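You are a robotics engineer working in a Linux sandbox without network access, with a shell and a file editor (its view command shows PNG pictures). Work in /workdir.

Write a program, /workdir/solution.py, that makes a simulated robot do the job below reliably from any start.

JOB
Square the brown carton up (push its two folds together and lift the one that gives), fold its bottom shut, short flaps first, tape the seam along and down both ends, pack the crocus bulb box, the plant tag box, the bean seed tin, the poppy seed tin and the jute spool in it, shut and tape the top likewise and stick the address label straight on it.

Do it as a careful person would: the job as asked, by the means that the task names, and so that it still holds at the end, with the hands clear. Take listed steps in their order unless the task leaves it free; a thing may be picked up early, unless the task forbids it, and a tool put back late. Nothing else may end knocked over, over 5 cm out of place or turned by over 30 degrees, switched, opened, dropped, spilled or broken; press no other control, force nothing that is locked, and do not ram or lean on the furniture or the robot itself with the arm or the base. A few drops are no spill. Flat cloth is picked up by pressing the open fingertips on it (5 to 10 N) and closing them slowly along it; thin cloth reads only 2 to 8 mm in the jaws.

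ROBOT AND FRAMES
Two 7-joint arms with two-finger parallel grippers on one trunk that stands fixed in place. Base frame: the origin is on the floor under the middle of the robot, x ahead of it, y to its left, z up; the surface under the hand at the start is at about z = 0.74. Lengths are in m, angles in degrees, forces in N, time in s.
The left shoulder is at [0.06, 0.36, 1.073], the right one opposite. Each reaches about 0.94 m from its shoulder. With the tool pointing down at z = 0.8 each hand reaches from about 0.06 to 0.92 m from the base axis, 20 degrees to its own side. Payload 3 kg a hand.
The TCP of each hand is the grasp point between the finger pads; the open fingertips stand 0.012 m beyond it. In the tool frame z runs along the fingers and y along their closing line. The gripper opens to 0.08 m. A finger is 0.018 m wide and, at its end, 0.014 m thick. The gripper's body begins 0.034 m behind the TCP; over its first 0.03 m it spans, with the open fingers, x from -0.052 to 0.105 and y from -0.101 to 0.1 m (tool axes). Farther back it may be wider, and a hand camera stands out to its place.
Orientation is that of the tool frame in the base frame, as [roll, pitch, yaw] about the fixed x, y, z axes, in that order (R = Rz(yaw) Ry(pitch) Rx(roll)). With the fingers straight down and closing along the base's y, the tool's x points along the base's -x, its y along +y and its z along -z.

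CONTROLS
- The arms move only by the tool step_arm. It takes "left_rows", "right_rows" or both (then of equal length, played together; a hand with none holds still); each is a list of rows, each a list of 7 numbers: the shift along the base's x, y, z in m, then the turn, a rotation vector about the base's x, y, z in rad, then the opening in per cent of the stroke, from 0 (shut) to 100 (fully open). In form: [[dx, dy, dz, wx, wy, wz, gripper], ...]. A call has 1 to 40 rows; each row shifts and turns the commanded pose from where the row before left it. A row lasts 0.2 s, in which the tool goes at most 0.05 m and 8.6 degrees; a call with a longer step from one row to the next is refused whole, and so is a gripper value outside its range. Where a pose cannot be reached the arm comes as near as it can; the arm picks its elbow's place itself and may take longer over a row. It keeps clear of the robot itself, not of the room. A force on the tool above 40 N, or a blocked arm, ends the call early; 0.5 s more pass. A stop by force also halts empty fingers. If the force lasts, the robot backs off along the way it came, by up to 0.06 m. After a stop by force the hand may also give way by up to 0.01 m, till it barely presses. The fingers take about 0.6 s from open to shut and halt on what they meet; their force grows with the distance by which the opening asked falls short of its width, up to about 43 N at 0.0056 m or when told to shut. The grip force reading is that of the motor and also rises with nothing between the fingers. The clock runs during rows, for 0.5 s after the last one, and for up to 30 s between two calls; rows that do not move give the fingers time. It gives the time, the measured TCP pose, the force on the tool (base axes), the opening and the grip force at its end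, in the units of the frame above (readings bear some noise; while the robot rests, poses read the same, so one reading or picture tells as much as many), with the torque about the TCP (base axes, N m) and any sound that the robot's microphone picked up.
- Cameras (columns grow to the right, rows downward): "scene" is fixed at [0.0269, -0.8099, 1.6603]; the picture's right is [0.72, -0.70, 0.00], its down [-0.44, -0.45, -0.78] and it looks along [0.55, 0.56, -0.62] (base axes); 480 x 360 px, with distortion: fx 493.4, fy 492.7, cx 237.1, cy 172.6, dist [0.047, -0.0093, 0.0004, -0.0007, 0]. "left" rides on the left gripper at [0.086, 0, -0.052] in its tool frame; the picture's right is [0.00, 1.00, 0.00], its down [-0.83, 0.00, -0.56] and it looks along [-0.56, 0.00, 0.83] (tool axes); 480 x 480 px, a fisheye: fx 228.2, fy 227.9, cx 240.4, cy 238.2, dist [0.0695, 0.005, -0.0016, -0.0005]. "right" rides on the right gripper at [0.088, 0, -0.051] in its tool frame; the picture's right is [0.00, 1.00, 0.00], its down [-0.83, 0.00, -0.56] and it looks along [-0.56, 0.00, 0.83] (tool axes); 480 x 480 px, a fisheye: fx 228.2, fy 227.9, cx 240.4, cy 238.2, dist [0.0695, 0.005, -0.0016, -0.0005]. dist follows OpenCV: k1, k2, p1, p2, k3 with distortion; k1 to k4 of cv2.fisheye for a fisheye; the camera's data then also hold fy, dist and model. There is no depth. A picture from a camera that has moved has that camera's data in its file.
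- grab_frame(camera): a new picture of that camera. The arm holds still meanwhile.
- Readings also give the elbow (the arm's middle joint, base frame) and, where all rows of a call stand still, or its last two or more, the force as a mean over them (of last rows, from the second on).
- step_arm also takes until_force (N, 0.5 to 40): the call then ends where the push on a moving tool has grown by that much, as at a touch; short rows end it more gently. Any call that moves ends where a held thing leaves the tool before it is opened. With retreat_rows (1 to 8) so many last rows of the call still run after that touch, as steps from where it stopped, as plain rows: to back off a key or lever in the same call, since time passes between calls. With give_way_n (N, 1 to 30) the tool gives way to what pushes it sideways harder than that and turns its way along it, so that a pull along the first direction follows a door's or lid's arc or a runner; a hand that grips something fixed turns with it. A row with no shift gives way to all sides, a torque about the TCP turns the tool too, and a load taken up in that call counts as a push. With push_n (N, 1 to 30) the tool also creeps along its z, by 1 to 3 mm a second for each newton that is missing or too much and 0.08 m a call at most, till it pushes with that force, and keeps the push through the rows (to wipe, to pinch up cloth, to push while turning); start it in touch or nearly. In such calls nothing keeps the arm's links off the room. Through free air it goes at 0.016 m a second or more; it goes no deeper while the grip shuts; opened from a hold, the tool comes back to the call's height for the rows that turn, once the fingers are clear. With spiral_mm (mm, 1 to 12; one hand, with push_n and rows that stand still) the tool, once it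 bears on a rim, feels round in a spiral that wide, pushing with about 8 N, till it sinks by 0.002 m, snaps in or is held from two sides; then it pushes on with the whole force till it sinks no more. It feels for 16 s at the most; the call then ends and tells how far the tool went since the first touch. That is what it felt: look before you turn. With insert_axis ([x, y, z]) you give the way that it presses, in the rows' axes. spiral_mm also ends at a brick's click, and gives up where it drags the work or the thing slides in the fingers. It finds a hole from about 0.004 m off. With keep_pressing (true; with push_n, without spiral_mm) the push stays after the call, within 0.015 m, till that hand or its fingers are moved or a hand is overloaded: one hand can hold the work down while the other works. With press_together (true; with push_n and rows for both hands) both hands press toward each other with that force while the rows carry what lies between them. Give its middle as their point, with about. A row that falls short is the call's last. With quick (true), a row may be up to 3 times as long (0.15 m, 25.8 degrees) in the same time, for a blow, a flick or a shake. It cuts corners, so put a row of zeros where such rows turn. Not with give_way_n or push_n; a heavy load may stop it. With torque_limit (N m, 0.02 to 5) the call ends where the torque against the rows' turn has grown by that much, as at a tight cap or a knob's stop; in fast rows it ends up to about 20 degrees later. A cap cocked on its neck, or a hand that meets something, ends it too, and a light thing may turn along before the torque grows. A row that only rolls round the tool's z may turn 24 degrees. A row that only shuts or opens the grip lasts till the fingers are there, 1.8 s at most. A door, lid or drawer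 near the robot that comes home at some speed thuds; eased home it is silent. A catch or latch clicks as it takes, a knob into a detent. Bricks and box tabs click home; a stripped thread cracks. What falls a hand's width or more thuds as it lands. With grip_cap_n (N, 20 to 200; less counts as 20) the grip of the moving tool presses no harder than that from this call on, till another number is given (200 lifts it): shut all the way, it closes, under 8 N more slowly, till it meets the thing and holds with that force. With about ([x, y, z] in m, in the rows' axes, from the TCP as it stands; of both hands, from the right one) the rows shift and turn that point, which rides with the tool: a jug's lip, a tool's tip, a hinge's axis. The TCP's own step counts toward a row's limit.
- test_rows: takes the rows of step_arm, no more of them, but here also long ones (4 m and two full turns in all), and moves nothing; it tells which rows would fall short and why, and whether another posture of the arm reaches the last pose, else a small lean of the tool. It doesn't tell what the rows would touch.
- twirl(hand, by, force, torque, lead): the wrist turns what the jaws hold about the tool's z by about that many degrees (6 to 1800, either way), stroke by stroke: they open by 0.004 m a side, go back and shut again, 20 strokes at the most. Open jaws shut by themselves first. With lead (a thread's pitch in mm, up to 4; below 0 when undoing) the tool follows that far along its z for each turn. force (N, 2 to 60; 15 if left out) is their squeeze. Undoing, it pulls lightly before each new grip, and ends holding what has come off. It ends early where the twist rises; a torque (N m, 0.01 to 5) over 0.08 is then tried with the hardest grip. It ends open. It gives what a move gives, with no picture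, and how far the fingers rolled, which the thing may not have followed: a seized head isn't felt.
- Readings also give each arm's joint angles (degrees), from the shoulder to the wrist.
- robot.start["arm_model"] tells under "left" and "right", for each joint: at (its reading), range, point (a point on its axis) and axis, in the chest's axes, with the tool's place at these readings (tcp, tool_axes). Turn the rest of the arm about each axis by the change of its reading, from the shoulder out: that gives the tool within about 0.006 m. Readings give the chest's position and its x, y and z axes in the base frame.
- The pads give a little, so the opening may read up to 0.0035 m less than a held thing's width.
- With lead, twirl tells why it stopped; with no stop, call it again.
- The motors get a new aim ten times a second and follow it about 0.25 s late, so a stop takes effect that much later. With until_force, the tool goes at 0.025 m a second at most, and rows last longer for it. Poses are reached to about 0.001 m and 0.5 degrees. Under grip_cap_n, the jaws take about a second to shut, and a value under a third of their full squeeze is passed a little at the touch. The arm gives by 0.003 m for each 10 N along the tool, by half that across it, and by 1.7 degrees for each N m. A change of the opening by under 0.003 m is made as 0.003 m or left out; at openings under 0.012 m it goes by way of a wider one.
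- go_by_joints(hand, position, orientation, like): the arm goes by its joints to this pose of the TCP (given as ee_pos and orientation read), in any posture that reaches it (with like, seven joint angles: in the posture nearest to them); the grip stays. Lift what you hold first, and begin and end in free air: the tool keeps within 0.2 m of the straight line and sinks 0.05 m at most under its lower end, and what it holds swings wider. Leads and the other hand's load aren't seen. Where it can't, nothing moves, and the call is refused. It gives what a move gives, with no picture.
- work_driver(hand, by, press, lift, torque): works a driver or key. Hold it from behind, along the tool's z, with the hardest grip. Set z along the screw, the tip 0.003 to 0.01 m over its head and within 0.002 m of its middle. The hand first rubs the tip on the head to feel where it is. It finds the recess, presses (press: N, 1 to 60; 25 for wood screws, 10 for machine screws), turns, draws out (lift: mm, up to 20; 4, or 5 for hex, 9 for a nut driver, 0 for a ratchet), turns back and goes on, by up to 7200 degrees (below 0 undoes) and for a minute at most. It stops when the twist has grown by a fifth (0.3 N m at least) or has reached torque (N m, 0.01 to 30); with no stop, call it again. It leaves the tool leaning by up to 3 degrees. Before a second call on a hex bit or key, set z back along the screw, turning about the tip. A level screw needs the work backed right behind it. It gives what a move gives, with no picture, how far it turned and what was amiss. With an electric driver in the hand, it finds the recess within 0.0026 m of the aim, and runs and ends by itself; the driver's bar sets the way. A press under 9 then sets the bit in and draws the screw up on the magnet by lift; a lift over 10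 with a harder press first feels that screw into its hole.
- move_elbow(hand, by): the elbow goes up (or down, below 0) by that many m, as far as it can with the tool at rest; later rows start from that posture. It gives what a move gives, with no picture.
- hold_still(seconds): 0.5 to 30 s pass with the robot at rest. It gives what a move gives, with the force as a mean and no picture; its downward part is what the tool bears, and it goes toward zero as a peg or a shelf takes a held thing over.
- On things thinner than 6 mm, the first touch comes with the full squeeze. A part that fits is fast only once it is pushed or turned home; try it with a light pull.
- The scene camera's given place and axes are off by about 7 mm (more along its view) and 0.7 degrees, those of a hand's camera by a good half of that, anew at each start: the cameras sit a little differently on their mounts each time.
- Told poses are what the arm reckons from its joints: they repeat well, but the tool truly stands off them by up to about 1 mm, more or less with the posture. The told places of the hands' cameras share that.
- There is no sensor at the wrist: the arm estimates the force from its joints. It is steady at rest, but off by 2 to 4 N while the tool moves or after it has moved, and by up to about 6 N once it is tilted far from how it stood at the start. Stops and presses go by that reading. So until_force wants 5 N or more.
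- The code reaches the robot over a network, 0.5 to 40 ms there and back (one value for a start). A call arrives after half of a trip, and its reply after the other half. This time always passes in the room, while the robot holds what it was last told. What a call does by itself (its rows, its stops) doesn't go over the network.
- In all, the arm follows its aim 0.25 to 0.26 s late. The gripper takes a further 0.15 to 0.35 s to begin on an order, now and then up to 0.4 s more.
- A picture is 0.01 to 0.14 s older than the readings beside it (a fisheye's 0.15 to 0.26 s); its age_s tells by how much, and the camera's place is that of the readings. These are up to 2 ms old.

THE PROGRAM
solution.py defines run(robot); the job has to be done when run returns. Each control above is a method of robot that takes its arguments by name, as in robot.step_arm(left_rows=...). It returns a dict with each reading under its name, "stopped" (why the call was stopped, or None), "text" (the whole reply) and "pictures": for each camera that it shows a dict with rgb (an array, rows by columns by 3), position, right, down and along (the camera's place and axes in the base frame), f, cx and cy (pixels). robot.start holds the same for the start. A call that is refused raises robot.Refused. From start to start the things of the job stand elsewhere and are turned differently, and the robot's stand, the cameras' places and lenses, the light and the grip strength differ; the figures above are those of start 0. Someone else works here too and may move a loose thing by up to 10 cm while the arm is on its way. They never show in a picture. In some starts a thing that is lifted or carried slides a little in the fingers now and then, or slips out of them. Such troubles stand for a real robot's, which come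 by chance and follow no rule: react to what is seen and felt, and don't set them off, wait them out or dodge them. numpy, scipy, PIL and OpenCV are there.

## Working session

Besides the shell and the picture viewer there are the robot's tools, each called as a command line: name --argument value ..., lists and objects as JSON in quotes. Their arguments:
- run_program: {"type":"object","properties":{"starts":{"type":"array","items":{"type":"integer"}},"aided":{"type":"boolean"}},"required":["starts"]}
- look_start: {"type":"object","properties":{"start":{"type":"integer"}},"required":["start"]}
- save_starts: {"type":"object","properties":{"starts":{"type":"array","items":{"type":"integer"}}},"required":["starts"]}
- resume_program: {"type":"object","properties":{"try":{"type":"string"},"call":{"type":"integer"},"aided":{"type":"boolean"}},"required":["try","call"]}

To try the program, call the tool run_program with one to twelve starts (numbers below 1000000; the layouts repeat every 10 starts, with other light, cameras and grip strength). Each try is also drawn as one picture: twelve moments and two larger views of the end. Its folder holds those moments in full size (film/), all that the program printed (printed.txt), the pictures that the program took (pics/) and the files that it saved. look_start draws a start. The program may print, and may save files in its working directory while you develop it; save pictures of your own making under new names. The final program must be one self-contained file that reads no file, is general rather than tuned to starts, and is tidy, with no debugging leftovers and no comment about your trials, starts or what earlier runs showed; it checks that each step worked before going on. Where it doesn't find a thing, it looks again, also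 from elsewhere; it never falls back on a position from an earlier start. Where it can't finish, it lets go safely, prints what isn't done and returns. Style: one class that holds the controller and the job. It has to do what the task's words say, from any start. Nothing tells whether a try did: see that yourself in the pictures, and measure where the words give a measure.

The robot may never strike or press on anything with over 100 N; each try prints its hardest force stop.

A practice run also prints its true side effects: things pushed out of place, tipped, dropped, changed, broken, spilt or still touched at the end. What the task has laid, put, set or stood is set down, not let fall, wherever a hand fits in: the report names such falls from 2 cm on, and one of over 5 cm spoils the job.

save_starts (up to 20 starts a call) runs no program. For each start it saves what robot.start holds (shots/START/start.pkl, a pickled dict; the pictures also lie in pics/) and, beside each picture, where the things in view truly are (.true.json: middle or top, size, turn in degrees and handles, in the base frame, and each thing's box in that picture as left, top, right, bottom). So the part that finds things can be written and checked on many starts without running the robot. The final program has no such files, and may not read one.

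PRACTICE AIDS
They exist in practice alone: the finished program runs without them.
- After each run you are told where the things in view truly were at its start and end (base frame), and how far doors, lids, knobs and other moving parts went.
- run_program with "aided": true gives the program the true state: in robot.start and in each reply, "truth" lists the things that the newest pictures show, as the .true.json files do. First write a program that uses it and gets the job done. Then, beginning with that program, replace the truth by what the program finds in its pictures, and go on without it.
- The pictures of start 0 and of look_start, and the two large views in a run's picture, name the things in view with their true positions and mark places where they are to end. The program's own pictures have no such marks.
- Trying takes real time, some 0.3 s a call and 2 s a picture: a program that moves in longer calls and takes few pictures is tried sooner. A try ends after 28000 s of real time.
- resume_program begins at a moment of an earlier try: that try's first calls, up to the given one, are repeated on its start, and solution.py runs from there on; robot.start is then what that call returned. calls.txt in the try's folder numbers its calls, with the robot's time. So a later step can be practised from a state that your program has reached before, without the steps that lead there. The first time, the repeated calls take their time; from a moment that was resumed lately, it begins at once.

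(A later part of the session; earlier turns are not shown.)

```bash
cd /workdir; cat src/c_motion.py src/d_see.py
```

```text
class Packer:
    """Drives both arms through the job."""

    def __init__(self, robot):
        self.robot = robot
        self.reply = robot.start
        self.aim = {hand: (*self.measured(hand), 100) for hand in SIDE}
        self.mounts = {hand: np.zeros(6) for hand in SIDE}
        self.table_edge = self.place = self.carton = self.gun = self.gun_home = self.label = None
        self.seams, self.labelled = 0, False
        self.loads = {}                             # for a hand that holds a thing, where to put it back
        self.goods = {}
        self.spots = {"near": [], "far": [], "left": [], "right": []}

    # ---------------------------------------------------------------- moving

    def measured(self, hand):
        turn = Rotation.from_euler("xyz", self.reply[hand + "_orientation"], degrees=True)
        return np.array(self.reply[hand + "_ee_pos"]), turn.as_matrix()

    def width(self, hand):
        return self.reply[hand + "_grip_width"]

    def force(self, hand):
        return np.array(self.reply[hand + "_contact_force"])

    def heard(self, sound):
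        """How often the microphone picked up that sound during the last call."""
        return sum(line.count(sound) for line in self.reply["text"].splitlines()
                   if line.startswith("heard"))

    def here(self, *hands):
        return {hand: self.aim[hand] for hand in hands}

    def move(self, *stops, speed=0.04, turning=7.0, **options):
        """Goes straight from stop to stop, at so many metres and degrees a row. Tells whether a
        touch that was asked for ended it early, and raises RuntimeError if anything else did."""
        aim, rows, places = dict(self.aim), [], []
        hands = sorted({hand for stop in stops for hand in stop})
        for index, stop in enumerate(stops):
            goal = {**aim, **stop}
            ways = {hand: np.r_[goal[hand][0] - aim[hand][0],
                                Rotation.from_matrix(goal[hand][1] @ aim[hand][1].T).as_rotvec()]
                    for hand in hands}
            count = max(max(np.linalg.norm(way[:3]) / speed,
                            np.degrees(np.linalg.norm(way[3:])) / turning) for way in ways.values())
            count = max(1, int(np.ceil(count - 1e-6)))
            rows += [{hand: [*map(float, ways[hand] / count), float(goal[hand][2])]
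                      for hand in hands}] * count
            places += [index] * count
            aim = goal
        for first in range(0, len(rows), 40):
            batch = rows[first:first + 40]
            self.reply = self.robot.step_arm(
                **{hand + "_rows": [row[hand] for row in batch] for hand in hands}, **options)
            stopped = self.reply["stopped"]
            if stopped or "out of reach" in self.reply["text"]:
                for hand in hands:
                    self.aim[hand] = (*self.measured(hand), batch[0][hand][6])
                if stopped and "until_force" in options:
                    return True
                short = re.search(r"row (\d+):.*?short by ([\d.]+) m and ([\d.]+)", self.reply["text"])
                if stopped or not short or float(short[2]) > 0.012 or float(short[3]) > 6:
                    raise RuntimeError(f"a move ended early ({stopped or 'out of reach'})")
                rest = stops[places[first + int(short[1]) - 1] + 1:]
                return bool(rest) and self.move(*rest, speed=speed, turning=turning, **options)
        self.aim = aim
        return False

    def grip(self, opening, *hands, **options):
        self.move(shifted(self.here(*hands), opening=opening), **options)

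    def approach(self, stop):
        """Goes slowly to a stop that has to be reached without touching anything."""
        if self.move(stop, speed=0.005, until_force=14):
            raise RuntimeError("a hand met something on its way")

    def take(self, what, narrowest, widest, *hands, force=200):
        """Shuts the fingers, and makes sure that a thing of the right width is between them."""
        self.grip(0, *hands, grip_cap_n=force)
        if not all(narrowest < self.width(hand) < widest for hand in hands):
            raise RuntimeError(f"the {what} is not in the fingers")

    def wait(self, seconds):
        self.reply = self.robot.hold_still(seconds=seconds)

    def unwind(self, hand):
        """Brings an arm whose elbow has swung far out back to its plain posture."""
        joints = self.reply[hand + "_joint angles"]
        if abs(joints[2]) < 50 and abs(joints[4]) < 80:
            return
        self.travel(self.raised(self.here(hand), 0.35))
        place = self.parked(hand)[hand][0] + UP * 0.05
        self.reply = self.robot.go_by_joints(hand=hand, position=place.tolist(),
                                             orientation=[180, 0, 180], like=PLAIN_POSTURE[hand])
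        self.aim[hand] = (place, DOWN, self.aim[hand][2])

    def travel(self, *stops, speed=0.045):
        """Moves through free air, turning each wrist the way round that its range allows."""
        path, aim = [], dict(self.aim)
        for stop in stops:
            ends = {hand: [(pose[0], *lean_and_spin(hand, pose[1])) for pose in (aim[hand], goal)]
                    for hand, goal in stop.items()}
            count = max(max(np.linalg.norm(b[0] - a[0]) / speed,
                            (np.degrees(np.linalg.norm(b[1] - a[1])) + abs(b[2] - a[2])) / 8)
                        for a, b in ends.values())
            for share in steps(0, 1, 1 / max(count, 1)):
                path.append({})
                for hand, (a, b) in ends.items():
                    place, lean, spin = (p + share * (q - p) for p, q in zip(a, b))
                    turn = Rotation.from_rotvec(lean).as_matrix() @ about(UP, spin) @ DOWN
                    path[-1][hand] = (place, turn, stop[hand][2])
            aim.update(stop)
        self.move(*path, path[-1], speed=speed, turning=8.3)
        for hand in path[-1]:
            self.correct_aim(hand)

    def correct_aim(self, hand):
        """Draws the noted aim of a free hand toward where it stands, as the two drift apart."""
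        (place, turn, opening), (true_place, true_turn) = self.aim[hand], self.measured(hand)
        share = np.interp(np.linalg.norm(true_place - place), (0.0015, 0.004), (0.35, 1.0))
        error = Rotation.from_matrix(true_turn @ turn.T).as_rotvec()
        self.aim[hand] = (place + share * (true_place - place),
                          Rotation.from_rotvec(share * error).as_matrix() @ turn, opening)

    def raised(self, stop, height):
        """The stop with each hand lifted to at least that height over the table."""
        return {hand: (place + UP * max(0.0, TABLE + height - place[2]), turn, jaw)
                for hand, (place, turn, jaw) in stop.items()}

    def hop(self, stop, height, speed=0.045):
        """Travels to a stop by way of that height over the table."""
        self.travel(self.raised(self.here(*stop), height), self.raised(stop, height), stop,
                    speed=speed)

    def parked(self, hand, *poses):
        """A stop out of the way of the other hand, also when that one goes to these poses."""
        side = SIDE[hand]
        aside = max([0.34 - 0.12 * side] + [0.36 + side * pose[0][1] for pose in poses])
        return {hand: (np.array([0.64, side * aside, TABLE + 0.32]), DOWN, 100)}

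    def put_down(self, hand, pose):
        """Sets what the hand holds down in that pose, lets go, and rises."""
        laying = {hand: (*pose[:2], 0)}
        self.move(shifted(self.here(hand), UP * 0.03), speed=0.012)
        self.hop(shifted(laying, UP * 0.04), 0.24, speed=0.03)
        self.move(laying, speed=0.005, until_force=14)
        self.grip(min(100, (self.width(hand) + 0.012) / STROKE * 100), hand)
        del self.loads[hand]
        self.move(self.raised(self.here(hand), 0.24), speed=0.025)

    def withdraw(self, hand):
        """After a mishap: puts back what the hand holds, or lets go and backs away."""
        if hand in self.loads:
            self.move(self.here(hand), self.here(hand), self.here(hand))
            if self.width(hand) > 0.012:
                self.put_down(hand, self.loads[hand])
            self.loads.pop(hand, None)
        self.grip(max(self.aim[hand][2], 30), hand)
        self.move(drawn_back(self.here(hand), 0.04), speed=0.012)
        self.move(self.raised(self.here(hand), 0.3), speed=0.025)

    # ---------------------------------------------------------------- looking

    def look(self, *hands):
        pictures = {hand: self.robot.grab_frame(camera=hand)["pictures"][hand] for hand in hands}
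        return [balanced(mounted(view_of(hand, pictures[hand]), self.mounts[hand])) for hand in hands]

    @staticmethod
    def overlook(thing, height):
        """Both hands over a thing, with their cameras looking at it from either side."""
        middle = np.clip(axes(thing)[0], (0.6, -0.21, TABLE), (0.66, 0.1, TABLE))
        return {hand: (middle + ACROSS * side * 0.12 + UP * height,
                       pointing(-UP, ACROSS * side), 100) for hand, side in SIDE.items()}

    def look_out(self, places):
        self.hop({hand: (np.array([*place, TABLE + 0.34]), DOWN, 100)
                  for hand, place in zip(SIDE, places)}, 0.3)
        return self.look(*SIDE)

    def seek(self, what, views, find):
        """Finds a thing in these views, or else looks for it from one place after another."""
        lookouts = iter(LOOKOUTS)
        while not (thing := find(views)):
            places = next(lookouts, None)
            if not places:
                raise RuntimeError(f"the {what} is nowhere to be seen")
            views = self.look_out(places)
        return thing

    def survey(self):
        """Finds the flat carton, calibrates the cameras on it, and finds all else."""
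        self.mounts = {hand: np.zeros(6) for hand in SIDE}
        views = self.look_out(LOOKOUTS[0])
        blank = self.seek("carton", views, find_blank)
        for height in (0.34, 0.2):
            self.travel(self.overlook(blank, height))
            views += self.look(*SIDE)
        blank = self.seek("carton", views, find_blank)
        self.mounts, blank = calibration(views, blank)
        views = [mounted(view, self.mounts[view.hand]) for view in views]
        self.table_edge = find_table_edge(views)
        self.see_things(views[:4], blank, GOODS)
        self.choose_place()
        self.carton = blank

    def see_things(self, views, carton, names):
        """Finds the gun, the label feeder and these goods, of which some may be in the carton."""
        hidden = carton_parts(carton)
        self.gun = self.seek("tape gun", views, lambda views: find_gun(views, hidden))
        self.label = self.seek("label feeder", views, find_feeder)
        hidden += gun_parts(self.gun)
        for name in list(names):
            self.goods[name] = self.seek(name, views, lambda views: (
                find_good(views, name, hidden) or carton.taped and find_packed(views, name, carton)))
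            if spot := getattr(self.goods[name], "spot", None):
                self.spots[spot].append(self.goods.pop(name))

    def see_carton(self, guess, doubted=False):
        """Looks at the carton from over it, and notes how it stands and how its flaps are."""
        top = max(part[:, 2].max() for part in carton_parts(guess)) - TABLE
        top = max(top, 0.26 * doubted)
        self.travel(self.raised(self.here(*SIDE), top + 0.04))
        for hand in SIDE:
            self.unwind(hand)
        self.travel(self.overlook(guess, np.clip(top + 0.13, 0.28, 0.42)))
        views = self.look(*SIDE)
        self.carton = guess
        self.carton = self.seek("carton", views, lambda views: find_carton(views, guess, doubted))
        return views

    def see_tape(self):
        """Whether tape runs along the seam and down both ends."""
        carton = self.carton
        _, along, left = axes(carton)
        top = carton_top(carton)
        self.hop({LEFT: (top - along * 0.15 + UP * 0.08, pointing(-UP, -along), 100),
                  RIGHT: (top + along * 0.14 - left * 0.03 + UP * 0.09, pointing(-UP, 1.5 * along - left), 100)},
                 top[2] - TABLE + 0.08)
        return all(min(tape_shares(view, carton, -SIDE[view.hand])) > 0.65 for view in self.look(*SIDE))

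    def see_near(self, what, hand, find):
        """Finds a thing that the hand is about to take, in that hand's view."""
        thing = find(self.look(hand))
        if not thing:
            raise RuntimeError(f"the {what} is no longer where it was")
        return thing
```

```bash
cd /workdir; sed -n 1,380p src/e_job.py
```

```text
    # ---------------------------------------------------------------- choosing places

    def surroundings(self, but=None):
        parts = gun_parts(self.gun) + feeder_parts(self.label)
        for name, good in self.goods.items():
            if name != but:
                parts += good_parts(good)
        return parts

    def clearest(self, places, points_at):
        """Of these places, in order of liking, the one where the points stay clearest of things."""
        reliefs = [relief(self.surroundings(), margin) for margin in (0.004, 0.012, 0.024)]
        return min(places, key=lambda place: [hits(points_at(place)) for hits in reliefs])

    @staticmethod
    def footprint(thing, low, high):
        return (axes(thing)[0] + UP * 0.002
                + filled((*low, 0), (*high, 0)) @ about(UP, thing.yaw).T)

    def choose_place(self):
        """Where the carton is worked on: on the table, clear of things, in reach of both arms."""
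        x = max(0.64, self.table_edge + 0.10)
        y = -0.14 + 1.3 * (x - 0.64)
        places = [SimpleNamespace(x=x, y=y + aside, yaw=TAPING_YAW)
                  for aside in (0, 0.02, -0.02, 0.04, 0.06, -0.04, 0.08)]
        self.place = self.clearest(places, lambda place: self.footprint(place, (-0.14, -0.09),
                                                                        (0.14, 0.09)))

    # ---------------------------------------------------------------- squaring up

    def slide_blank(self):
        """Slides the flat carton, under both hands, to where its folds are free to take."""
        blank = self.carton
        nearer = np.clip(0.65 - blank.x, -0.09, 0)

        def pressing(at, height=0.004):
            foot, along, ahead = axes(at)
            return {hand: tips_at(foot - along * side * 0.13 + ahead * nearer + UP * height,
                                  pointing(-UP, -along * side), 100) for hand, side in SIDE.items()}

        def room(at):
            poses = [pose for angle in (2, 46, 55) for pose in self.on_folds(at, angle, -0.008).values()]
            return np.vstack([self.footprint(at, (-0.185, -0.125), (0.185, 0.125)),
                              *map(hand_points, poses)])

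        x = max(0.645, self.table_edge + 0.12)
        places = [altered(blank, x=x + ahead, y=-0.17 + aside, yaw=-85.0)
                  for ahead in (0, 0.03) for aside in sorted(np.arange(-9, 10) / 100, key=abs)]
        if abs(blank.x - x) < 0.04 and abs(blank.y + 0.17) < 0.09 and abs(blank.yaw + 85) < 9:
            places.insert(0, blank)
        goal = self.clearest(places, room)
        if goal is blank:
            return
        self.hop(pressing(blank, 0.04), 0.25)
        self.move(pressing(blank), speed=0.008)
        self.move(*(pressing(blend(blank, goal, share)) for share in steps(0, 1, 0.2)),
                  speed=0.012, turning=3)
        self.move(pressing(goal, 0.03), speed=0.01)
        self.see_carton(goal)

    @staticmethod
    def on_folds(tube, angle, squeeze):
        """Both hands at the folds of a lying tube that they have sheared to that angle. They lean
        back as the walls rise, and the left one climbs to keep its camera off the table."""
        foot, along, _ = axes(tube)
        right_fold = foot + along * (LONG + WIDE * cosd(tube.shear)) / 2
        left_fold = right_fold - along * (LONG + WIDE * cosd(angle))

        turn = leaning(-along, np.interp(angle, (35, 55, 70, 100), (0, 24, 28, 52)), -along)
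        height = np.interp(angle, (35, 55, 66, 78, 100), (0.002, 0.010, 0.013, 0.028, 0.053))
        push = squeeze - CARD * sind(angle) + max(0, height - 0.004) * cosd(angle) / sind(angle)
        left = (left_fold + along * push + UP * height - turn @ (-HALF_FINGER, 0, TIP), turn, 70)

        turn = leaning(along, np.interp(angle, (28, 62), (0, 25)), along)
        contact = (right_fold + along * (CARD * sind(angle) - squeeze)
                   + UP * (0.005 + WIDE * sind(angle - 2)))
        depth = min(0.012, 0.003 + 0.045 * sind(angle))
        return {LEFT: left, RIGHT: (contact - turn @ (-HALF_FINGER, 0, TIP - depth), turn, 70)}

    def open_tube(self):
        """Pushes the folds together, lifts the right one, and bends the creases past square."""
        if self.carton.shear < 10:
            self.slide_blank()
        tube = self.carton
        first = max(2.0, tube.shear)

        def at(angle):
            return self.on_folds(tube, angle, np.interp(angle, (8, 25, 55), (0.0148, 0.006, 0.002)))

        ready = self.on_folds(tube, first, -0.008)
        self.hop(shifted(ready, UP * 0.08), 0.25)
        self.approach(ready)
        self.move(at(first), *map(at, steps(first, max(first, 15), 2)), speed=0.005)
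        self.move(*map(at, steps(max(first, 15), 100, 4)), speed=0.012, turning=4)
        self.wait(5)
        self.move(*(self.on_folds(tube, angle, -0.001) for angle in steps(100, 50, 5)),
                  self.on_folds(tube, 50, -0.012), speed=0.014, turning=5)
        foot, along, _ = axes(tube)
        x, y, _ = foot + along * (0.036 + WIDE * (cosd(tube.shear) - cosd(56)) / 2)
        self.see_carton(altered(tube, x=x, y=y, shear=56.0))

    def stand_up(self):
        """Pinches the upper bottom flap and tips the tube onto its top end."""
        tube = self.carton
        foot, along, ahead = axes(tube)
        depth = WIDE * sind(tube.shear) + 2 * CARD
        pivot = foot + ahead * HALF_TUBE
        pinch = foot - ahead * (HALF_TUBE - 0.012) + UP * (depth - CARD / 2)
        fingers = (ahead * cosd(25) - along * sind(25)) * cosd(6) - UP * sind(6)
        turn = pointing(fingers, np.cross(UP, fingers))
        goal = self.clearest([altered(tube, stance=UPRIGHT, x=self.place.x, y=self.place.y - aside)
                              for aside in (0.02, 0.04, 0.06)],
                             lambda at: self.footprint(at, (-0.17, -0.08), (0.17, 0.08)))
        back = axes(goal)[0] - ahead * depth / 2 - pivot

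        def tipped(angle, lift=0.003):
            return {RIGHT: (pivot + back * sind(angle) + about(-along, angle) @ (pinch - pivot)
                            + UP * lift, about(-along, angle * 87 / 90) @ turn, 0)}

        taking = {RIGHT: (pinch, turn, 60)}
        self.travel({**self.parked(LEFT), RIGHT: (np.array([0.48, -0.36, 1.05]), DOWN, 60)},
                    shifted(taking, UP * 0.12 - fingers * 0.07), shifted(taking, -fingers * 0.05))
        self.approach(taking)
        self.take("bottom flap", 0.0015, 0.006, RIGHT)
        self.move(*map(tipped, steps(0, 90, 4)), tipped(90, -0.001), speed=0.02, turning=4.1)
        self.grip(35, RIGHT)
        self.move(shifted(self.here(RIGHT), UP * 0.05), speed=0.02)
        self.see_carton(goal)

    @staticmethod
    def pinch_pose(carton, name, camera, offset, lean, opening):
        """A hand on the edge of a flap, off its middle and leaning toward the camera's side."""
        hinge, out = flap_hinge(carton, name)
        along, _ = flap_axes(out, getattr(carton, name))
        return (hinge + camera * offset + along * (FLAP - 0.012),
                pointing(-along * cosd(lean) - camera * sind(lean), camera), opening)

    def on_long_flaps(self, carton, lift=0.0, opening=0):
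        """Each hand on one long flap, at opposite ends so that the hands pass each other."""
        along = axes(carton)[1]
        lean = np.interp(0.16 - WIDE * cosd(carton.shear), (0.04, 0.13), (33, 0))
        return shifted({hand: self.pinch_pose(carton, hand, -along * side, 0.08, lean, opening)
                        for hand, side in SIDE.items()}, UP * lift)

    def guide(self, *phases):
        """Pinches both long flaps, and takes the carton through these phases. Each gives what is
        to change, and for how many seconds that is held."""
        carton = self.carton
        taking = self.on_long_flaps(carton, 0, 45)
        self.hop(drawn_back(taking, 0.045), carton_top(carton)[2] - TABLE + 0.15)
        self.approach(taking)
        self.take("long flap", 0.0015, 0.006, LEFT, RIGHT)
        for changes, seconds in phases:
            goal = altered(carton, **changes)
            lift = 0.0 if "left" in changes else 0.003
            count = max(abs(getattr(goal, key) - getattr(carton, key)) for key in changes) / 5
            self.move(*(self.on_long_flaps(blend(carton, goal, share), lift)
                        for share in [0, *steps(0, 1, 1 / max(count, 1))]), speed=0.013, turning=5)
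            if seconds:
                self.wait(seconds)
            carton = goal
        self.move(self.on_long_flaps(carton), speed=0.005)
        self.grip(40, LEFT, RIGHT)
        self.move(drawn_back(self.aim, 0.045), speed=0.02)
        self.see_carton(carton)

    def square_tube(self):
        """Shears the walls until they stay square, turns the tube into its place, and bends the
        long flaps outward so that the short ones can be reached."""
        self.guide(({"left": 0.0, "right": 0.0}, 0), ({"shear": 134.0}, 25), ({"shear": 90.0}, 0),
                   ({**vars(self.place), "yaw": FOLDING_YAW}, 0),
                   ({"left": -62.0, "right": -62.0}, 5), ({"left": -34.0, "right": -34.0}, 0))

    def raise_long_flaps(self):
        """Brings the long flaps upright: pushed from so low, they would lift the carton."""
        self.guide(({"left": 9.0, "right": 9.0}, 10), ({"left": 0.0, "right": 0.0}, 0),
                   (vars(self.place), 0))

    # ---------------------------------------------------------------- folding

    @staticmethod
    def push_pose(carton, name, angle, radius, lean, opening, gap=0.0, face=1):
        """A hand whose fingertips push a flap on its outer face, or on its inner one (-1)."""
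        hinge, out = flap_hinge(carton, name)
        along, normal = flap_axes(out, angle)
        point = hinge + along * radius + face * normal * (CARD / 2 + gap)
        return tips_on(point, face * normal, leaning(out, lean, out), opening)

    def fold_short_flaps(self):
        """Folds both short flaps in at once, and holds them far past shut so that they stay down."""
        carton = self.carton
        first = min(carton.near, carton.far)

        def at(angle, gap=0.0):
            radius = np.interp(angle, (50, 125, 155), (0.058, 0.040, 0.034))
            lean = np.interp(angle, (0, 70, 125), (0, 14, 4))
            return {hand: self.push_pose(carton, name, angle, radius, lean, 0, gap)
                    for hand, name in ((LEFT, "near"), (RIGHT, "far"))}

        self.travel(self.raised(at(first, 0.018), carton_top(carton)[2] - TABLE + 0.16))
        self.move(at(first, 0.018), speed=0.025)
        self.move(*map(at, [first, *steps(first, 120, 8)]), speed=0.01)
        self.move(*map(at, steps(120, 158, 5)), speed=0.004, until_force=24)
        self.wait(15)
        self.move(*map(at, steps(150, 80, 10)), speed=0.01)
        self.see_carton(altered(carton, near=88.0, far=88.0, left=-40.0, right=-40.0))

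    def fold_long_flaps(self):
        """Folds both long flaps over the short ones, and holds them shut until they lean in."""
        carton = self.carton
        first = min(carton.left, carton.right)

        def at(angle, gap=0.0):
            return {hand: self.push_pose(carton, hand, angle, 0.058, 35, 80, gap) for hand in SIDE}

        self.hop(at(first, 0.02), carton_top(carton)[2] - TABLE + 0.12)
        self.move(*map(at, [first, *steps(first, 30, 8)]), speed=0.009)
        self.move(*map(at, steps(30, 90, 8)), at(90, -0.003), speed=0.009)
        self.wait(12)
        self.move(*map(at, steps(90, 45, 8)), speed=0.01)
        self.see_carton(altered(carton, left=53.0, right=53.0, near=89.0, far=89.0))

    # ---------------------------------------------------------------- taping

    @staticmethod
    def gun_grip(gun, opening):
        return axes(gun)[0] + UP * GUN_GRIP_HEIGHT, about(UP, gun.yaw) @ DOWN, opening

    @staticmethod
    def roller_at(place, turn):
        return place + turn @ ROLLER

    def take_gun(self):
        self.hop(self.raised({RIGHT: self.gun_grip(self.gun, 100)}, 0.2), 0.25)
        self.gun = self.see_near("tape gun", RIGHT, lambda views: find_gun(views, (), self.gun))
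        self.gun_home = self.gun_home or self.gun
        if self.gun.flipped:
            raise RuntimeError("the tape gun lies the wrong way up")
        taking = {RIGHT: self.gun_grip(self.gun, 70)}
        self.travel(shifted(taking, UP * 0.05))
        self.approach(taking)
        self.take("tape gun's handle", 0.018, 0.027, RIGHT)
        self.loads[RIGHT] = self.gun_grip(self.gun_home, 0)

    def return_gun(self):
        self.put_down(RIGHT, self.loads[RIGHT])
        self.gun = self.see_near("tape gun", RIGHT, lambda views: find_gun(views, (), self.gun_home))

    def gun_astray(self):
        gun, home = self.gun, self.gun_home
        return home and not gun.flipped and (apart(gun, home) > 0.025 or abs(wrap(gun.yaw - home.yaw)) > 15)

    def tidy_gun(self):
        self.travel(self.parked(LEFT))
        self.take_gun()
        self.return_gun()

    def hold_aside(self, carton, ahead):
        """The left hand presses on the left rim of the shut carton, out of the seam's way."""
        _, along, left = axes(carton)
        holding = {LEFT: tips_on(carton_top(carton) + left * 0.06 + along * ahead - UP * 0.009,
                                 UP, leaning(left, 23, left), 90)}
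        self.travel(shifted(holding, left * 0.06 + UP * 0.07), shifted(holding, UP * 0.03))
        self.move(holding, speed=0.007)

    def let_go_aside(self, carton):
        self.move(shifted(self.here(LEFT), UP * 0.03), speed=0.008)
        self.travel(shifted(self.here(LEFT), axes(carton)[2] * 0.1 + UP * 0.06), self.parked(LEFT))

    def tape_seam(self):
        """Runs the gun up the far end, along the seam and down the near end, and cuts the tape."""
        carton = self.carton
        _, along, left = axes(carton)
        top, end, leg = carton_top(carton), LONG / 2 + CARD, 0.048 if carton.taped else 0.054

        def roller(ahead, height, slope, aside=0.0):
            turn = pointing(left, UP * sind(slope) - along * cosd(slope))
            return {RIGHT: (top + along * ahead + left * aside + UP * height - turn @ ROLLER, turn, 0)}

        def give():
            return (self.roller_at(*self.measured(RIGHT)) - self.roller_at(*self.aim[RIGHT][:2])) @ along

        opening = np.interp(min(carton.left, carton.right), (37, 53), (100, 55))
        holding = {LEFT: tips_on(top - along * 0.085 - UP * 0.009, UP, leaning(-along, 20, -along), opening)}
        self.travel(shifted(holding, UP * 0.09))
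        self.move(holding, speed=0.007)
        self.take_gun()
        gripped = handle_mask(*self.look(RIGHT))
        self.move(shifted(self.here(RIGHT), UP * 0.04), speed=0.012)
        self.travel(self.raised(self.here(RIGHT), 0.3), roller(0.12, 0.1, 70, -0.15),
                    roller(end + 0.035, 0.05, 95), speed=0.03)
        if alike(gripped, handle_mask(*self.look(RIGHT))) < 0.7:
            raise RuntimeError("the tape gun has slid in the fingers")
        self.move(roller(end + 0.03, -leg, 100), speed=0.02)
        self.move(roller(end + 0.005, -leg, 100), speed=0.004)
        top = top + along * ((self.roller_at(*self.measured(RIGHT)) - top) @ along - end - ROLLER_RADIUS)

        self.move(roller(end + 0.003, -leg, 100), roller(end + 0.003, 0.0, 100), speed=0.005)
        self.move(*(roller(end - 0.004 + 0.007 * cosd(a), 0.007 * sind(a), 100 - a / 3)
                    for a in (30, 60, 90)), speed=0.004)
        self.move(roller(0.04, 0.008, 70), speed=0.008)
        self.move(shifted(self.here(LEFT), UP * 0.04), speed=0.008)
        self.move(shifted(self.here(LEFT), left * 0.15 + UP * 0.02))
        self.hold_aside(carton, 0.0)
        self.move(roller(0.0, 0.007, 45), roller(0.004 - end, 0.005, 25), speed=0.01)
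        self.move(roller(-end - 0.007, 0.004, 25), roller(-end - 0.016, -0.002, 25),
                  roller(-end - 0.016, -0.008, 25), speed=0.004)
        wall = -end - 0.011
        for _ in range(8):
            self.move(roller(wall, -0.008, 25), speed=0.004)
            if give() < -0.004:
                break
            wall += np.clip(0.0055 + give(), 0.0015, 0.0035)
        self.move(roller(wall, 0.002 - leg, 25), speed=0.004)
        for slope in (48, 53, 58, 63):
            self.move(roller(wall - 0.003, -leg, slope), speed=0.005, turning=4)
            if self.heard("snap"):
                break
        self.move(roller(-end - 0.04, -leg, slope), speed=0.008)
        self.move(roller(-end - 0.04, 0.06, 70), speed=0.02)
        self.carton = altered(carton, **dict.fromkeys(FLAPS, 90.0))
        self.let_go_aside(carton)
        self.move(self.raised(self.here(RIGHT), 0.36), speed=0.02)
        self.return_gun()
        self.see_carton(self.carton, doubted=True)

    def check_seam(self):
        if self.see_tape():
            self.seams += 1
        else:
            self.see_carton(self.carton)
            self.tape_seam()

    # ---------------------------------------------------------------- turning over

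    def quarter_turn(self, first, last, opening, squeeze):
        """Takes the carton between the fingertips and tips it away from the robot by a quarter
        turn. First and last tell where it is held: ahead of its place, and over the table."""
        carton, goal = self.carton, altered(self.carton, **vars(self.place))

        def holding(share, gap, lift=0.0):
            foot, along, left = axes(blend(carton, goal, share))
            angle = 90 * share
            point = (foot + along * (first[0] + share * (last[0] - first[0]))
                     + UP * (first[1] * cosd(angle) + last[1] * sind(angle) + lift))
            camera = about(left, angle - 90) @ UP
            return {hand: tips_at(point + left * side * (WIDE / 2 + CARD + gap),
                                  pointing(-left * side, camera), opening)
                    for hand, side in SIDE.items()}

        self.travel(holding(0, 0.07, 0.14), holding(0, 0.03))
        self.move(holding(0, -squeeze), speed=0.006)
        self.move(*(holding(share, -squeeze, 0.008) for share in [0, *steps(0, 1, 1 / 18)]),
                  speed=0.014, turning=5.1)
        self.move(holding(1, -squeeze), speed=0.004)
        self.move(holding(1, 0.03), speed=0.008)
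        self.travel(holding(1, 0.07, 0.14))
        return goal

    def tip_on_end(self):
        goal = self.quarter_turn((0.0, 0.15), (0.03, LONG / 2 + CARD), 25, 0.006)
        self.see_carton(altered(goal, stance=ON_END, taped=True, shear=90.0, **dict.fromkeys(FLAPS, 0.0)))

    def tip_upright(self):
        goal = self.quarter_turn((-0.085, 0.155), (0.155 - LONG / 2 - CARD, 0.085 + (WALL + CARD) / 2),
                                 60, 0.010)
        self.see_carton(altered(goal, stance=UPRIGHT))

    # ---------------------------------------------------------------- packing

    def spread_long_flaps(self):
        """Bends the long top flaps right down, so that they stay out of the hand's way."""
        carton = self.carton
        first = max(carton.left, carton.right)

        def at(angle, gap=0.0):
            return {hand: self.push_pose(carton, hand, angle, 0.058, 20, 70, gap, face=-1) for hand in SIDE}

        self.hop(shifted(at(first, 0.009), UP * 0.04), 0.26)
        self.move(at(first, 0.009), speed=0.01)
```

```bash
cd /workdir; sed -n 381,740p src/e_job.py
```

```text
        self.move(*map(at, [*steps(first, -138, 10), *steps(-138, -50, 12)]), speed=0.012)
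        self.see_carton(altered(carton, left=-71.0, right=-71.0))

    def shift_carton(self, goal):
        """Moves the open carton over the table by its two short flaps."""
        carton = self.carton

        def holding(at, lift=0.0, opening=0):
            left = axes(at)[2]
            return shifted({hand: self.pinch_pose(at, name, left * SIDE[hand], 0.055, 0, opening)
                            for hand, name in ((LEFT, "near"), (RIGHT, "far"))}, UP * lift)

        self.hop(holding(carton, 0.05, 35), 0.26)
        self.approach(holding(carton, 0, 35))
        self.take("short flap", 0.0015, 0.006, LEFT, RIGHT)
        self.move(*(holding(blend(carton, goal, share), 0.003) for share in [0, *steps(0, 1, 0.25)]),
                  holding(goal), speed=0.012, turning=3)
        self.grip(35, LEFT, RIGHT)
        self.move(holding(goal, 0.05, 35), speed=0.02)
        self.see_carton(goal)

    @staticmethod
    def grasps(good, awkward, dearest):
        """Ways to take a good from above, each with its cost, its pose, and the good's corners in
        the frame of the hand that has it. Awkward ones only serve to fetch it nearer."""
        tilts = (0, 12, -12) + (24, -24, 36, -36, 48, -48) * awkward
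        rolls = (0,) + (10, -10, 20, -20) * awkward
        if good.axis == 2:
            ways = [(spin, 0, good.size[1]) for spin in range(0, 360, 12)]
        elif good.axis == 0:
            ways, tilts, rolls = [(good.yaw + half, 0, good.size[1]) for half in (0, 180)], (-22, -14), (0,)
        else:
            ways = [(good.yaw + quarter * 90, askew, good.size[1 - quarter % 2])
                    for quarter in range(4) for askew in (0, 14, -14) + (28, -28, 42, -42) * awkward]
        top = axes(good)[0] + UP * (good.size[2] / 2 + 0.003 if good.axis == 0 else good.size[2] - 0.003)
        corners = good_parts(good)[0]
        for (spin, askew, width), tilt, roll in itertools.product(ways, tilts, rolls):
            needed = (width + 2 * HALF_FINGER * abs(sind(askew))) / cosd(askew) + abs(roll) * 0.0004
            cost = abs(tilt) / 8 + abs(askew) / 5 + abs(roll) / 4 + 3 * (width > 0.06) + 0.3 * (1 - cosd(spin))
            if needed < STROKE - 0.008 and cost < dearest:
                square, turn = (about(UP, spin + off) @ DOWN @ about(ACROSS, tilt) @ about(AHEAD, roll)
                                for off in (0, askew))
                place = top - 0.006 * turn[:, 2] * (1, 1, 0) - UP * abs(tilt) * 0.00006
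                yield cost, (place, turn, min(100, (needed + 0.024) / STROKE * 100)), (corners - place) @ square

    @staticmethod
    def crossing(hand, good):
        """The cost of reaching over to the other arm's side."""
        return 10 * max(0, -SIDE[hand] * (good.y + 0.05) - 0.05)

    def free_grasps(self, carton, good, hands, margin, awkward, dearest):
        """The grasps that a hand reaches and that are clear of all else, the easiest first."""
        hits = relief(self.surroundings(but=good.name) + carton_parts(carton), margin)
        plans = [SimpleNamespace(good=good, hand=hand, taking=pose, corners=corners, spot=None,
                                 cost=cost + self.crossing(hand, good))
                 for cost, pose, corners in self.grasps(good, awkward, dearest) for hand in hands]
        for plan in sorted(plans, key=lambda plan: plan.cost):
            place, turn, _ = plan.taking
            if all(in_reach(plan.hand, place + UP * lift, turn) for lift in (0, 0.2)):
                points = hand_points(plan.taking)
                overhang = points[:, 0] - 0.3 * (points[:, 2] - TABLE)
                if (max(overhang) < max(0.89, good.x + 0.045) and not hits(points)
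                        and not hits(forearm_points(plan.hand, plan.taking))):
                    yield plan

    def free_spots(self, good, hand):
        """The tins, being low, go to the ends, where the short flaps dip in when they are folded.
        The boxes are stacked on one side, and the spool goes to the other."""
        if good.name.endswith("tin"):
            return [spot for spot in ("near", "far") if not self.spots[spot]]
        stacks = [spot for spot in SIDE if self.spots[spot]
                  and good.axis is None and self.spots[spot][0].axis is None]
        return stacks or sorted((spot for spot in SIDE if not self.spots[spot]), key=hand.__ne__)

    def delivery(self, carton, hand, spot, corners):
        """The lowest pose in which a hand can hold a good over its spot in the carton."""
        foot, along, left = axes(carton)
        out = {"near": -along, "far": along, "left": left, "right": -left}[spot]
        under = 2 * CARD + sum(good.size[2] for good in self.spots[spot])
        if spot in ("near", "far"):
            turn, room, farthest, lowest = leaning(-out, 10, -out), LONG / 2, 0.059, 0.072
        elif spot == hand:
            turn, room, farthest, lowest = leaning(-out, 14, out), WIDE / 2, 0.036, 0.059
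        else:
            turn, room, farthest, lowest = leaning(-out, 3, -out), WIDE / 2, 0.042, 0.068
        points = corners @ turn.T
        return (foot + out * min(farthest, room - 0.008 - max(points @ out))
                + UP * max(lowest, under + 0.002 - min(points[:, 2])), turn, 0)

    def plan_delivery(self, carton, good, hands, margin, dearest=np.inf):
        """The easiest way to pack a good with the carton standing there, or None."""
        if good.axis == 0:
            return None
        for plan in self.free_grasps(carton, good, hands, margin, False, dearest):
            for spot in self.free_spots(good, plan.hand):
                place, turn, _ = laying = self.delivery(carton, plan.hand, spot, plan.corners)
                if all(in_reach(plan.hand, place + UP * lift, turn) for lift in (0, 0.17)):
                    return altered(plan, laying=laying, spot=spot)
        return None

    @staticmethod
    def setting_down(good, taking):
        """The good as it will stand, and the hand's pose for that. A tin or spool that lies on
        its side is tipped so far that it settles on its end."""
        place, turn, opening = taking
        if good.axis != 0:
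            return good, taking
        foot, tip = axes(good)[0], about(turn[:, 1], 62)
        lowest = ((good_parts(good)[0] - foot) @ tip.T)[:, 2].min()
        middle = tip @ (UP * good.size[2] / 2) * (1, 1, 0)
        return (altered(good, size=GOODS[good.name], axis=2),
                (foot + tip @ (place - foot) - middle - UP * lowest, tip @ turn, opening))

    def plan_fetching(self, carton, good, hands, margin, dearest=np.inf):
        """A way to set a good down beside the carton's lane, where it is easy to pack from."""
        others = self.surroundings(but=good.name) + carton_parts(carton)
        hits, crowds = relief(others, 0.012), relief(others, 0.035)
        rests = [altered(good, x=x, y=y, yaw=good.yaw + spin) for spin in (0, 30, -30, 60, -60)
                 for x in np.arange(self.table_edge + 0.06, 0.78, 0.03)
                 for y in np.arange(-0.62, 0.42, 0.03) if abs(y - self.place.y) > LANE + 0.07]
        rests = [rest for rest in rests if not crowds(good_parts(rest)[0])]
        for plan in itertools.islice(self.free_grasps(carton, good, hands, margin, True, dearest), 8):
            standing, (place, turn, opening) = self.setting_down(good, plan.taking)
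            for rest in sorted(rests, key=lambda rest: np.hypot(rest.x - good.x, rest.y - good.y)
                               + self.crossing(plan.hand, rest) + abs(rest.yaw - good.yaw) / 1000):
                spin = about(UP, rest.yaw - good.yaw)
                laying = (axes(rest)[0] + spin @ (place - axes(good)[0]), spin @ turn, opening)
                if (all(in_reach(plan.hand, laying[0] + UP * lift, laying[1]) for lift in (0, 0.2))
                        and not hits(hand_points(laying)) and not hits(forearm_points(plan.hand, laying))):
                    stood = altered(standing, x=rest.x, y=rest.y, yaw=rest.yaw)
                    if self.plan_delivery(self.open_carton(), stood, SIDE, 0.016, 2):
                        return altered(plan, laying=(*laying[:2], 0), rest=stood)
                    rests.remove(rest)
        return None

    def plan_clearing(self):
        """A way to set aside a good that the carton would stand on or in front of, or None."""
        plans = (self.plan_fetching(self.carton, good, SIDE, margin) for margin in (0.012, 0.004)
                 for good in self.goods.values() if abs(good.y - self.place.y) < LANE)
        return next(filter(None, plans), None)

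    def open_carton(self):
        """The carton as it stands when packing begins."""
        return SimpleNamespace(**vars(self.place), shear=90.0, stance=UPRIGHT, taped=True,
                               near=0.0, far=0.0, left=-65.0, right=-65.0)

    def plan_packing(self):
        """Where the carton has to stand for the next move of a good, and that move."""
        carton, home = self.carton, self.open_carton()
        hits = relief(self.surroundings(), 0.008)
        stands = [altered(carton, x=home.x, y=home.y + aside, yaw=home.yaw)
                  for aside in (0, 0.04, -0.05, 0.09, -0.1, 0.14, -0.15, 0.2, 0.25)]
        stands = [carton] + [stand for stand in stands if not any(
            hits(self.footprint(blend(carton, stand, share), (-0.115, -0.08), (0.115, 0.08)))
            for share in (0.4, 0.7, 1))]
        goods = sorted(self.goods.values(), key=lambda good: -good.size[0] * good.size[1])
        awkward = [good for good in goods if not self.plan_delivery(home, good, SIDE, 0.012)]
        for (margin, dearest), stand in itertools.product(((0.012, 7), (0.012, 30), (0.004, 30), (0, 30)), stands):
            for planner, choice in ((self.plan_delivery, goods), (self.plan_fetching, awkward)):
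                for good in choice:
                    plan = planner(stand, good, SIDE, margin, dearest)
                    if plan:
                        return stand, planner, plan
        raise RuntimeError("no hand can get at the " + " or the ".join(self.goods))

    def move_good(self, planner, plan):
        """Takes a close look at a good, plans its move anew, and carries it out."""
        hand, name = plan.hand, plan.good.name
        other = LEFT if hand == RIGHT else RIGHT
        self.hop({**self.parked(other, plan.taking, plan.laying),
                  **self.raised({hand: (*plan.taking[:2], 100)}, 0.245)}, 0.245)
        hidden = carton_parts(self.carton)
        self.goods[name] = self.see_near(name, hand, lambda views: find_good(views, name, hidden, plan.good))
        plan = (planner(self.carton, self.goods[name], [hand], 0.008)
                or planner(self.carton, self.goods[name], [hand], 0.0))
        if not plan:
            return
        self.hop(shifted({hand: plan.taking}, UP * 0.05, 100), 0.245)
        good = fitted(self.look(hand), name, good_parts, [plan.good], 0.012)
        if good.match < 0.35 or apart(good, plan.good) > 0.01:
            return
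        shift = axes(good)[0] - axes(plan.good)[0]
        self.move(shifted({hand: plan.taking}, shift + UP * 0.04), speed=0.004)
        self.approach(shifted({hand: plan.taking}, shift))
        self.take(name, 0.018, 0.078, hand, force=20)
        self.loads[hand] = plan.taking
        self.put_down(hand, plan.laying)
        if plan.spot:
            self.spots[plan.spot].append(self.goods.pop(name))
        else:
            self.goods[name] = plan.rest

    def clear_lane(self):
        self.move_good(self.plan_fetching, self.plan_clearing())

    def pack_one(self):
        stand, planner, plan = self.plan_packing()
        if stand is self.carton:
            self.move_good(planner, plan)
            self.see_carton(stand)
        else:
            self.shift_carton(stand)

    # ---------------------------------------------------------------- labelling

    def on_label(self, back, lift, pitch, opening):
        foot, along, left = axes(self.label)
        point = foot - along * (LABEL_LONG / 2 - 0.016 + back) + UP * (LABEL_HEIGHT + lift)
        return {RIGHT: tips_at(point, leaning(-along, 90 - pitch, -left), opening)}

    def room_for_label(self):
        """How far the carton has to go to the left for the wrist to come down at the label."""
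        poses = [self.on_label(back, 0, 36, 32)[RIGHT] for back in (0, 0.04)]
        points = np.vstack([hand_points(pose) for pose in poses]
                           + [forearm_points(RIGHT, pose) for pose in poses])
        return min(np.arange(0, 0.21, 0.02), key=lambda aside: relief(
            carton_parts(altered(self.carton, y=self.carton.y + aside)), 0.004)(points))

    def push_aside(self):
        """Pushes the shut carton to the left with the open fingers."""
        carton, aside = self.carton, self.room_for_label() + 0.015
        _, along, left = axes(carton)
        point = carton_top(carton) - left * (WIDE / 2 + CARD) - UP * 0.03
        pushing = {RIGHT: tips_on(point, -left, pointing(-UP, -left), 100)}
        self.hop({**self.parked(LEFT, pushing[RIGHT]), **shifted(pushing, -left * 0.015)}, 0.2)
        way = unit(left + ACROSS)
        self.move(shifted(pushing, way * aside), speed=0.01)
        self.move(shifted(pushing, way * (aside - 0.015)), speed=0.01)
        x, y, _ = axes(carton)[0] + way * aside
        self.see_carton(altered(carton, x=x, y=y))

    def take_label(self):
        """Pinches the end of the label that stands out from its feeder, and peels it off."""
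        pinching = self.on_label
        self.hop({**self.parked(LEFT), **pinching(0.07, 0.15, 60, 100)}, 0.25)
        self.label = self.see_near("label", RIGHT, lambda views: find_label(views, self.label))
        self.travel(pinching(0.04, 0.04, 42, 32), pinching(0.035, 0, 36, 32), speed=0.02)
        self.move(pinching(0, 0, 36, 32), speed=0.008)
        self.move(pinching(0, 0.007, 36, 14), speed=0.003)
        self.move(pinching(0, 0.013, 36, 0), pinching(0, 0.013, 36, 0), speed=0.003, grip_cap_n=200)
        self.move(pinching(-0.01, 0.06, 36, 0), speed=0.006)
        self.move(pinching(-0.01, 0.14, 40, 0), speed=0.012)

    def stick_label(self):
        """Lays the label along the seam, far edge first, frees the finger and presses it down."""
        carton = self.carton
        _, along, left = axes(carton)
        top = carton_top(carton)

        def laying(slope, lift=0.0, back=0.0, opening=0):
            point = (top + along * (LABEL_LONG / 2 - 0.005 - back) + UP * (0.001 + lift)
                     + 0.076 * (UP * sind(slope) - along * cosd(slope)) + 0.022 * unit(UP - along))
            return {RIGHT: tips_at(point, leaning(-along, 45, -left), opening)}

        aside = about(UP, -10) @ left
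        pinning = {LEFT: tips_on(top + along * 0.036 + left * 0.015 - UP * 0.006, UP,
                                 leaning(aside, 42, aside), 0)}
        self.take_label()
        self.travel(laying(55, 0.06), speed=0.025)
        self.move(laying(55), speed=0.01)
        self.move(*map(laying, steps(55, 0, 9)), speed=0.007)
        self.travel(shifted(pinning, left * 0.08 + UP * 0.08), shifted(pinning, UP * 0.025))
        self.move(pinning, speed=0.006)
        self.move(laying(0, 0.003, 0, 12))
        self.move(laying(0, 0.003, 0.03, 12), laying(0, 0.04, 0.05, 12), speed=0.004)
        self.let_go_aside(carton)
        whole, _ = label_on_carton(self.see_carton(carton), self.carton)
        if not whole:
            raise RuntimeError("the label is not on the carton")
        top = carton_top(self.carton)
        for opening, ahead in itertools.product((8, 55), (0.0, 0.04, -0.04)):
            pressing = {RIGHT: tips_at(top + along * ahead - UP * 0.004, pointing(-UP, -along), opening)}
            self.hop({**self.parked(LEFT), **shifted(pressing, UP * 0.025)}, top[2] - TABLE + 0.04)
            self.move(pressing, speed=0.007)
        whole, askew = label_on_carton(self.see_carton(carton), self.carton)
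        self.labelled = whole and abs(askew) < 8

    # ---------------------------------------------------------------- the job

    def turn_for_folding(self):
        self.shift_carton(altered(self.carton, **{**vars(self.place), "yaw": FOLDING_YAW}))

    def next_step(self):
        """The step that the carton's present state calls for, or None when the job is done."""
        carton = self.carton
        if not carton:
            return self.survey
        if carton.stance == LYING and carton.shear < 10 and self.plan_clearing():
            return self.clear_lane
        if carton.stance == LYING:
            return self.open_tube if carton.shear < 45 else self.stand_up
        if self.gun_astray():
            return self.tidy_gun
        if carton.stance == ON_END:
            return self.tip_upright
        if self.seams == 2:
            return None if self.labelled else self.push_aside if self.room_for_label() else self.stick_label
        if self.seams == 1 and not carton.taped:
            return self.tip_on_end
        if self.seams == 1 and self.goods:
            return self.spread_long_flaps if max(carton.left, carton.right) > -50 else self.pack_one
        if min(carton.near, carton.far) < 75:
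            if abs(carton.yaw - FOLDING_YAW) > 10 or abs(carton.shear - 90) > 6:
                return self.turn_for_folding if self.seams else self.square_tube
            return self.fold_short_flaps
        least = min(carton.left, carton.right)
        if least < 28:
            return self.raise_long_flaps if least < -20 else self.fold_long_flaps
        return self.tape_seam if least < 80 else self.check_seam

    def let_go(self):
        for hand in (RIGHT, LEFT):
            self.withdraw(hand)

    def recover(self):
        """After a mishap: frees the hands, and finds out how everything stands."""
        self.let_go()
        if self.carton:
            views = self.see_carton(self.carton, doubted=True)
            self.see_things(views + self.look_out(LOOKOUTS[0]), self.carton, self.goods)

    def undone(self):
        tasks = [("folding and taping the bottom", self.seams > 0),
                 *((f"packing the {name}", self.seams > 0 and name not in self.goods) for name in GOODS),
                 ("shutting and taping the top", self.seams > 1),
                 ("sticking the label on straight", self.labelled)]
        return [task for task, done in tasks if not done]

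    def work(self):
        """Takes step after step till the job is done, or till one has been tried too often."""
        tries, mishap = Counter(), None
        while step := self.recover if mishap else self.next_step():
            stage = (step.__name__, self.seams, len(self.goods))
            tries[stage] += 1
            if tries[stage] > 7:
                break
            try:
                step()
                mishap = None
            except (RuntimeError, self.robot.Refused) as error:
                mishap = error
                print(f"{step.__name__.replace('_', ' ')}: {mishap}")
        if step:
            with contextlib.suppress(RuntimeError, self.robot.Refused):
                self.let_go()
            print("Not done: " + "; ".join(self.undone() or ["putting the tape gun back"]))


def run(robot):
    Packer(robot).work()
```

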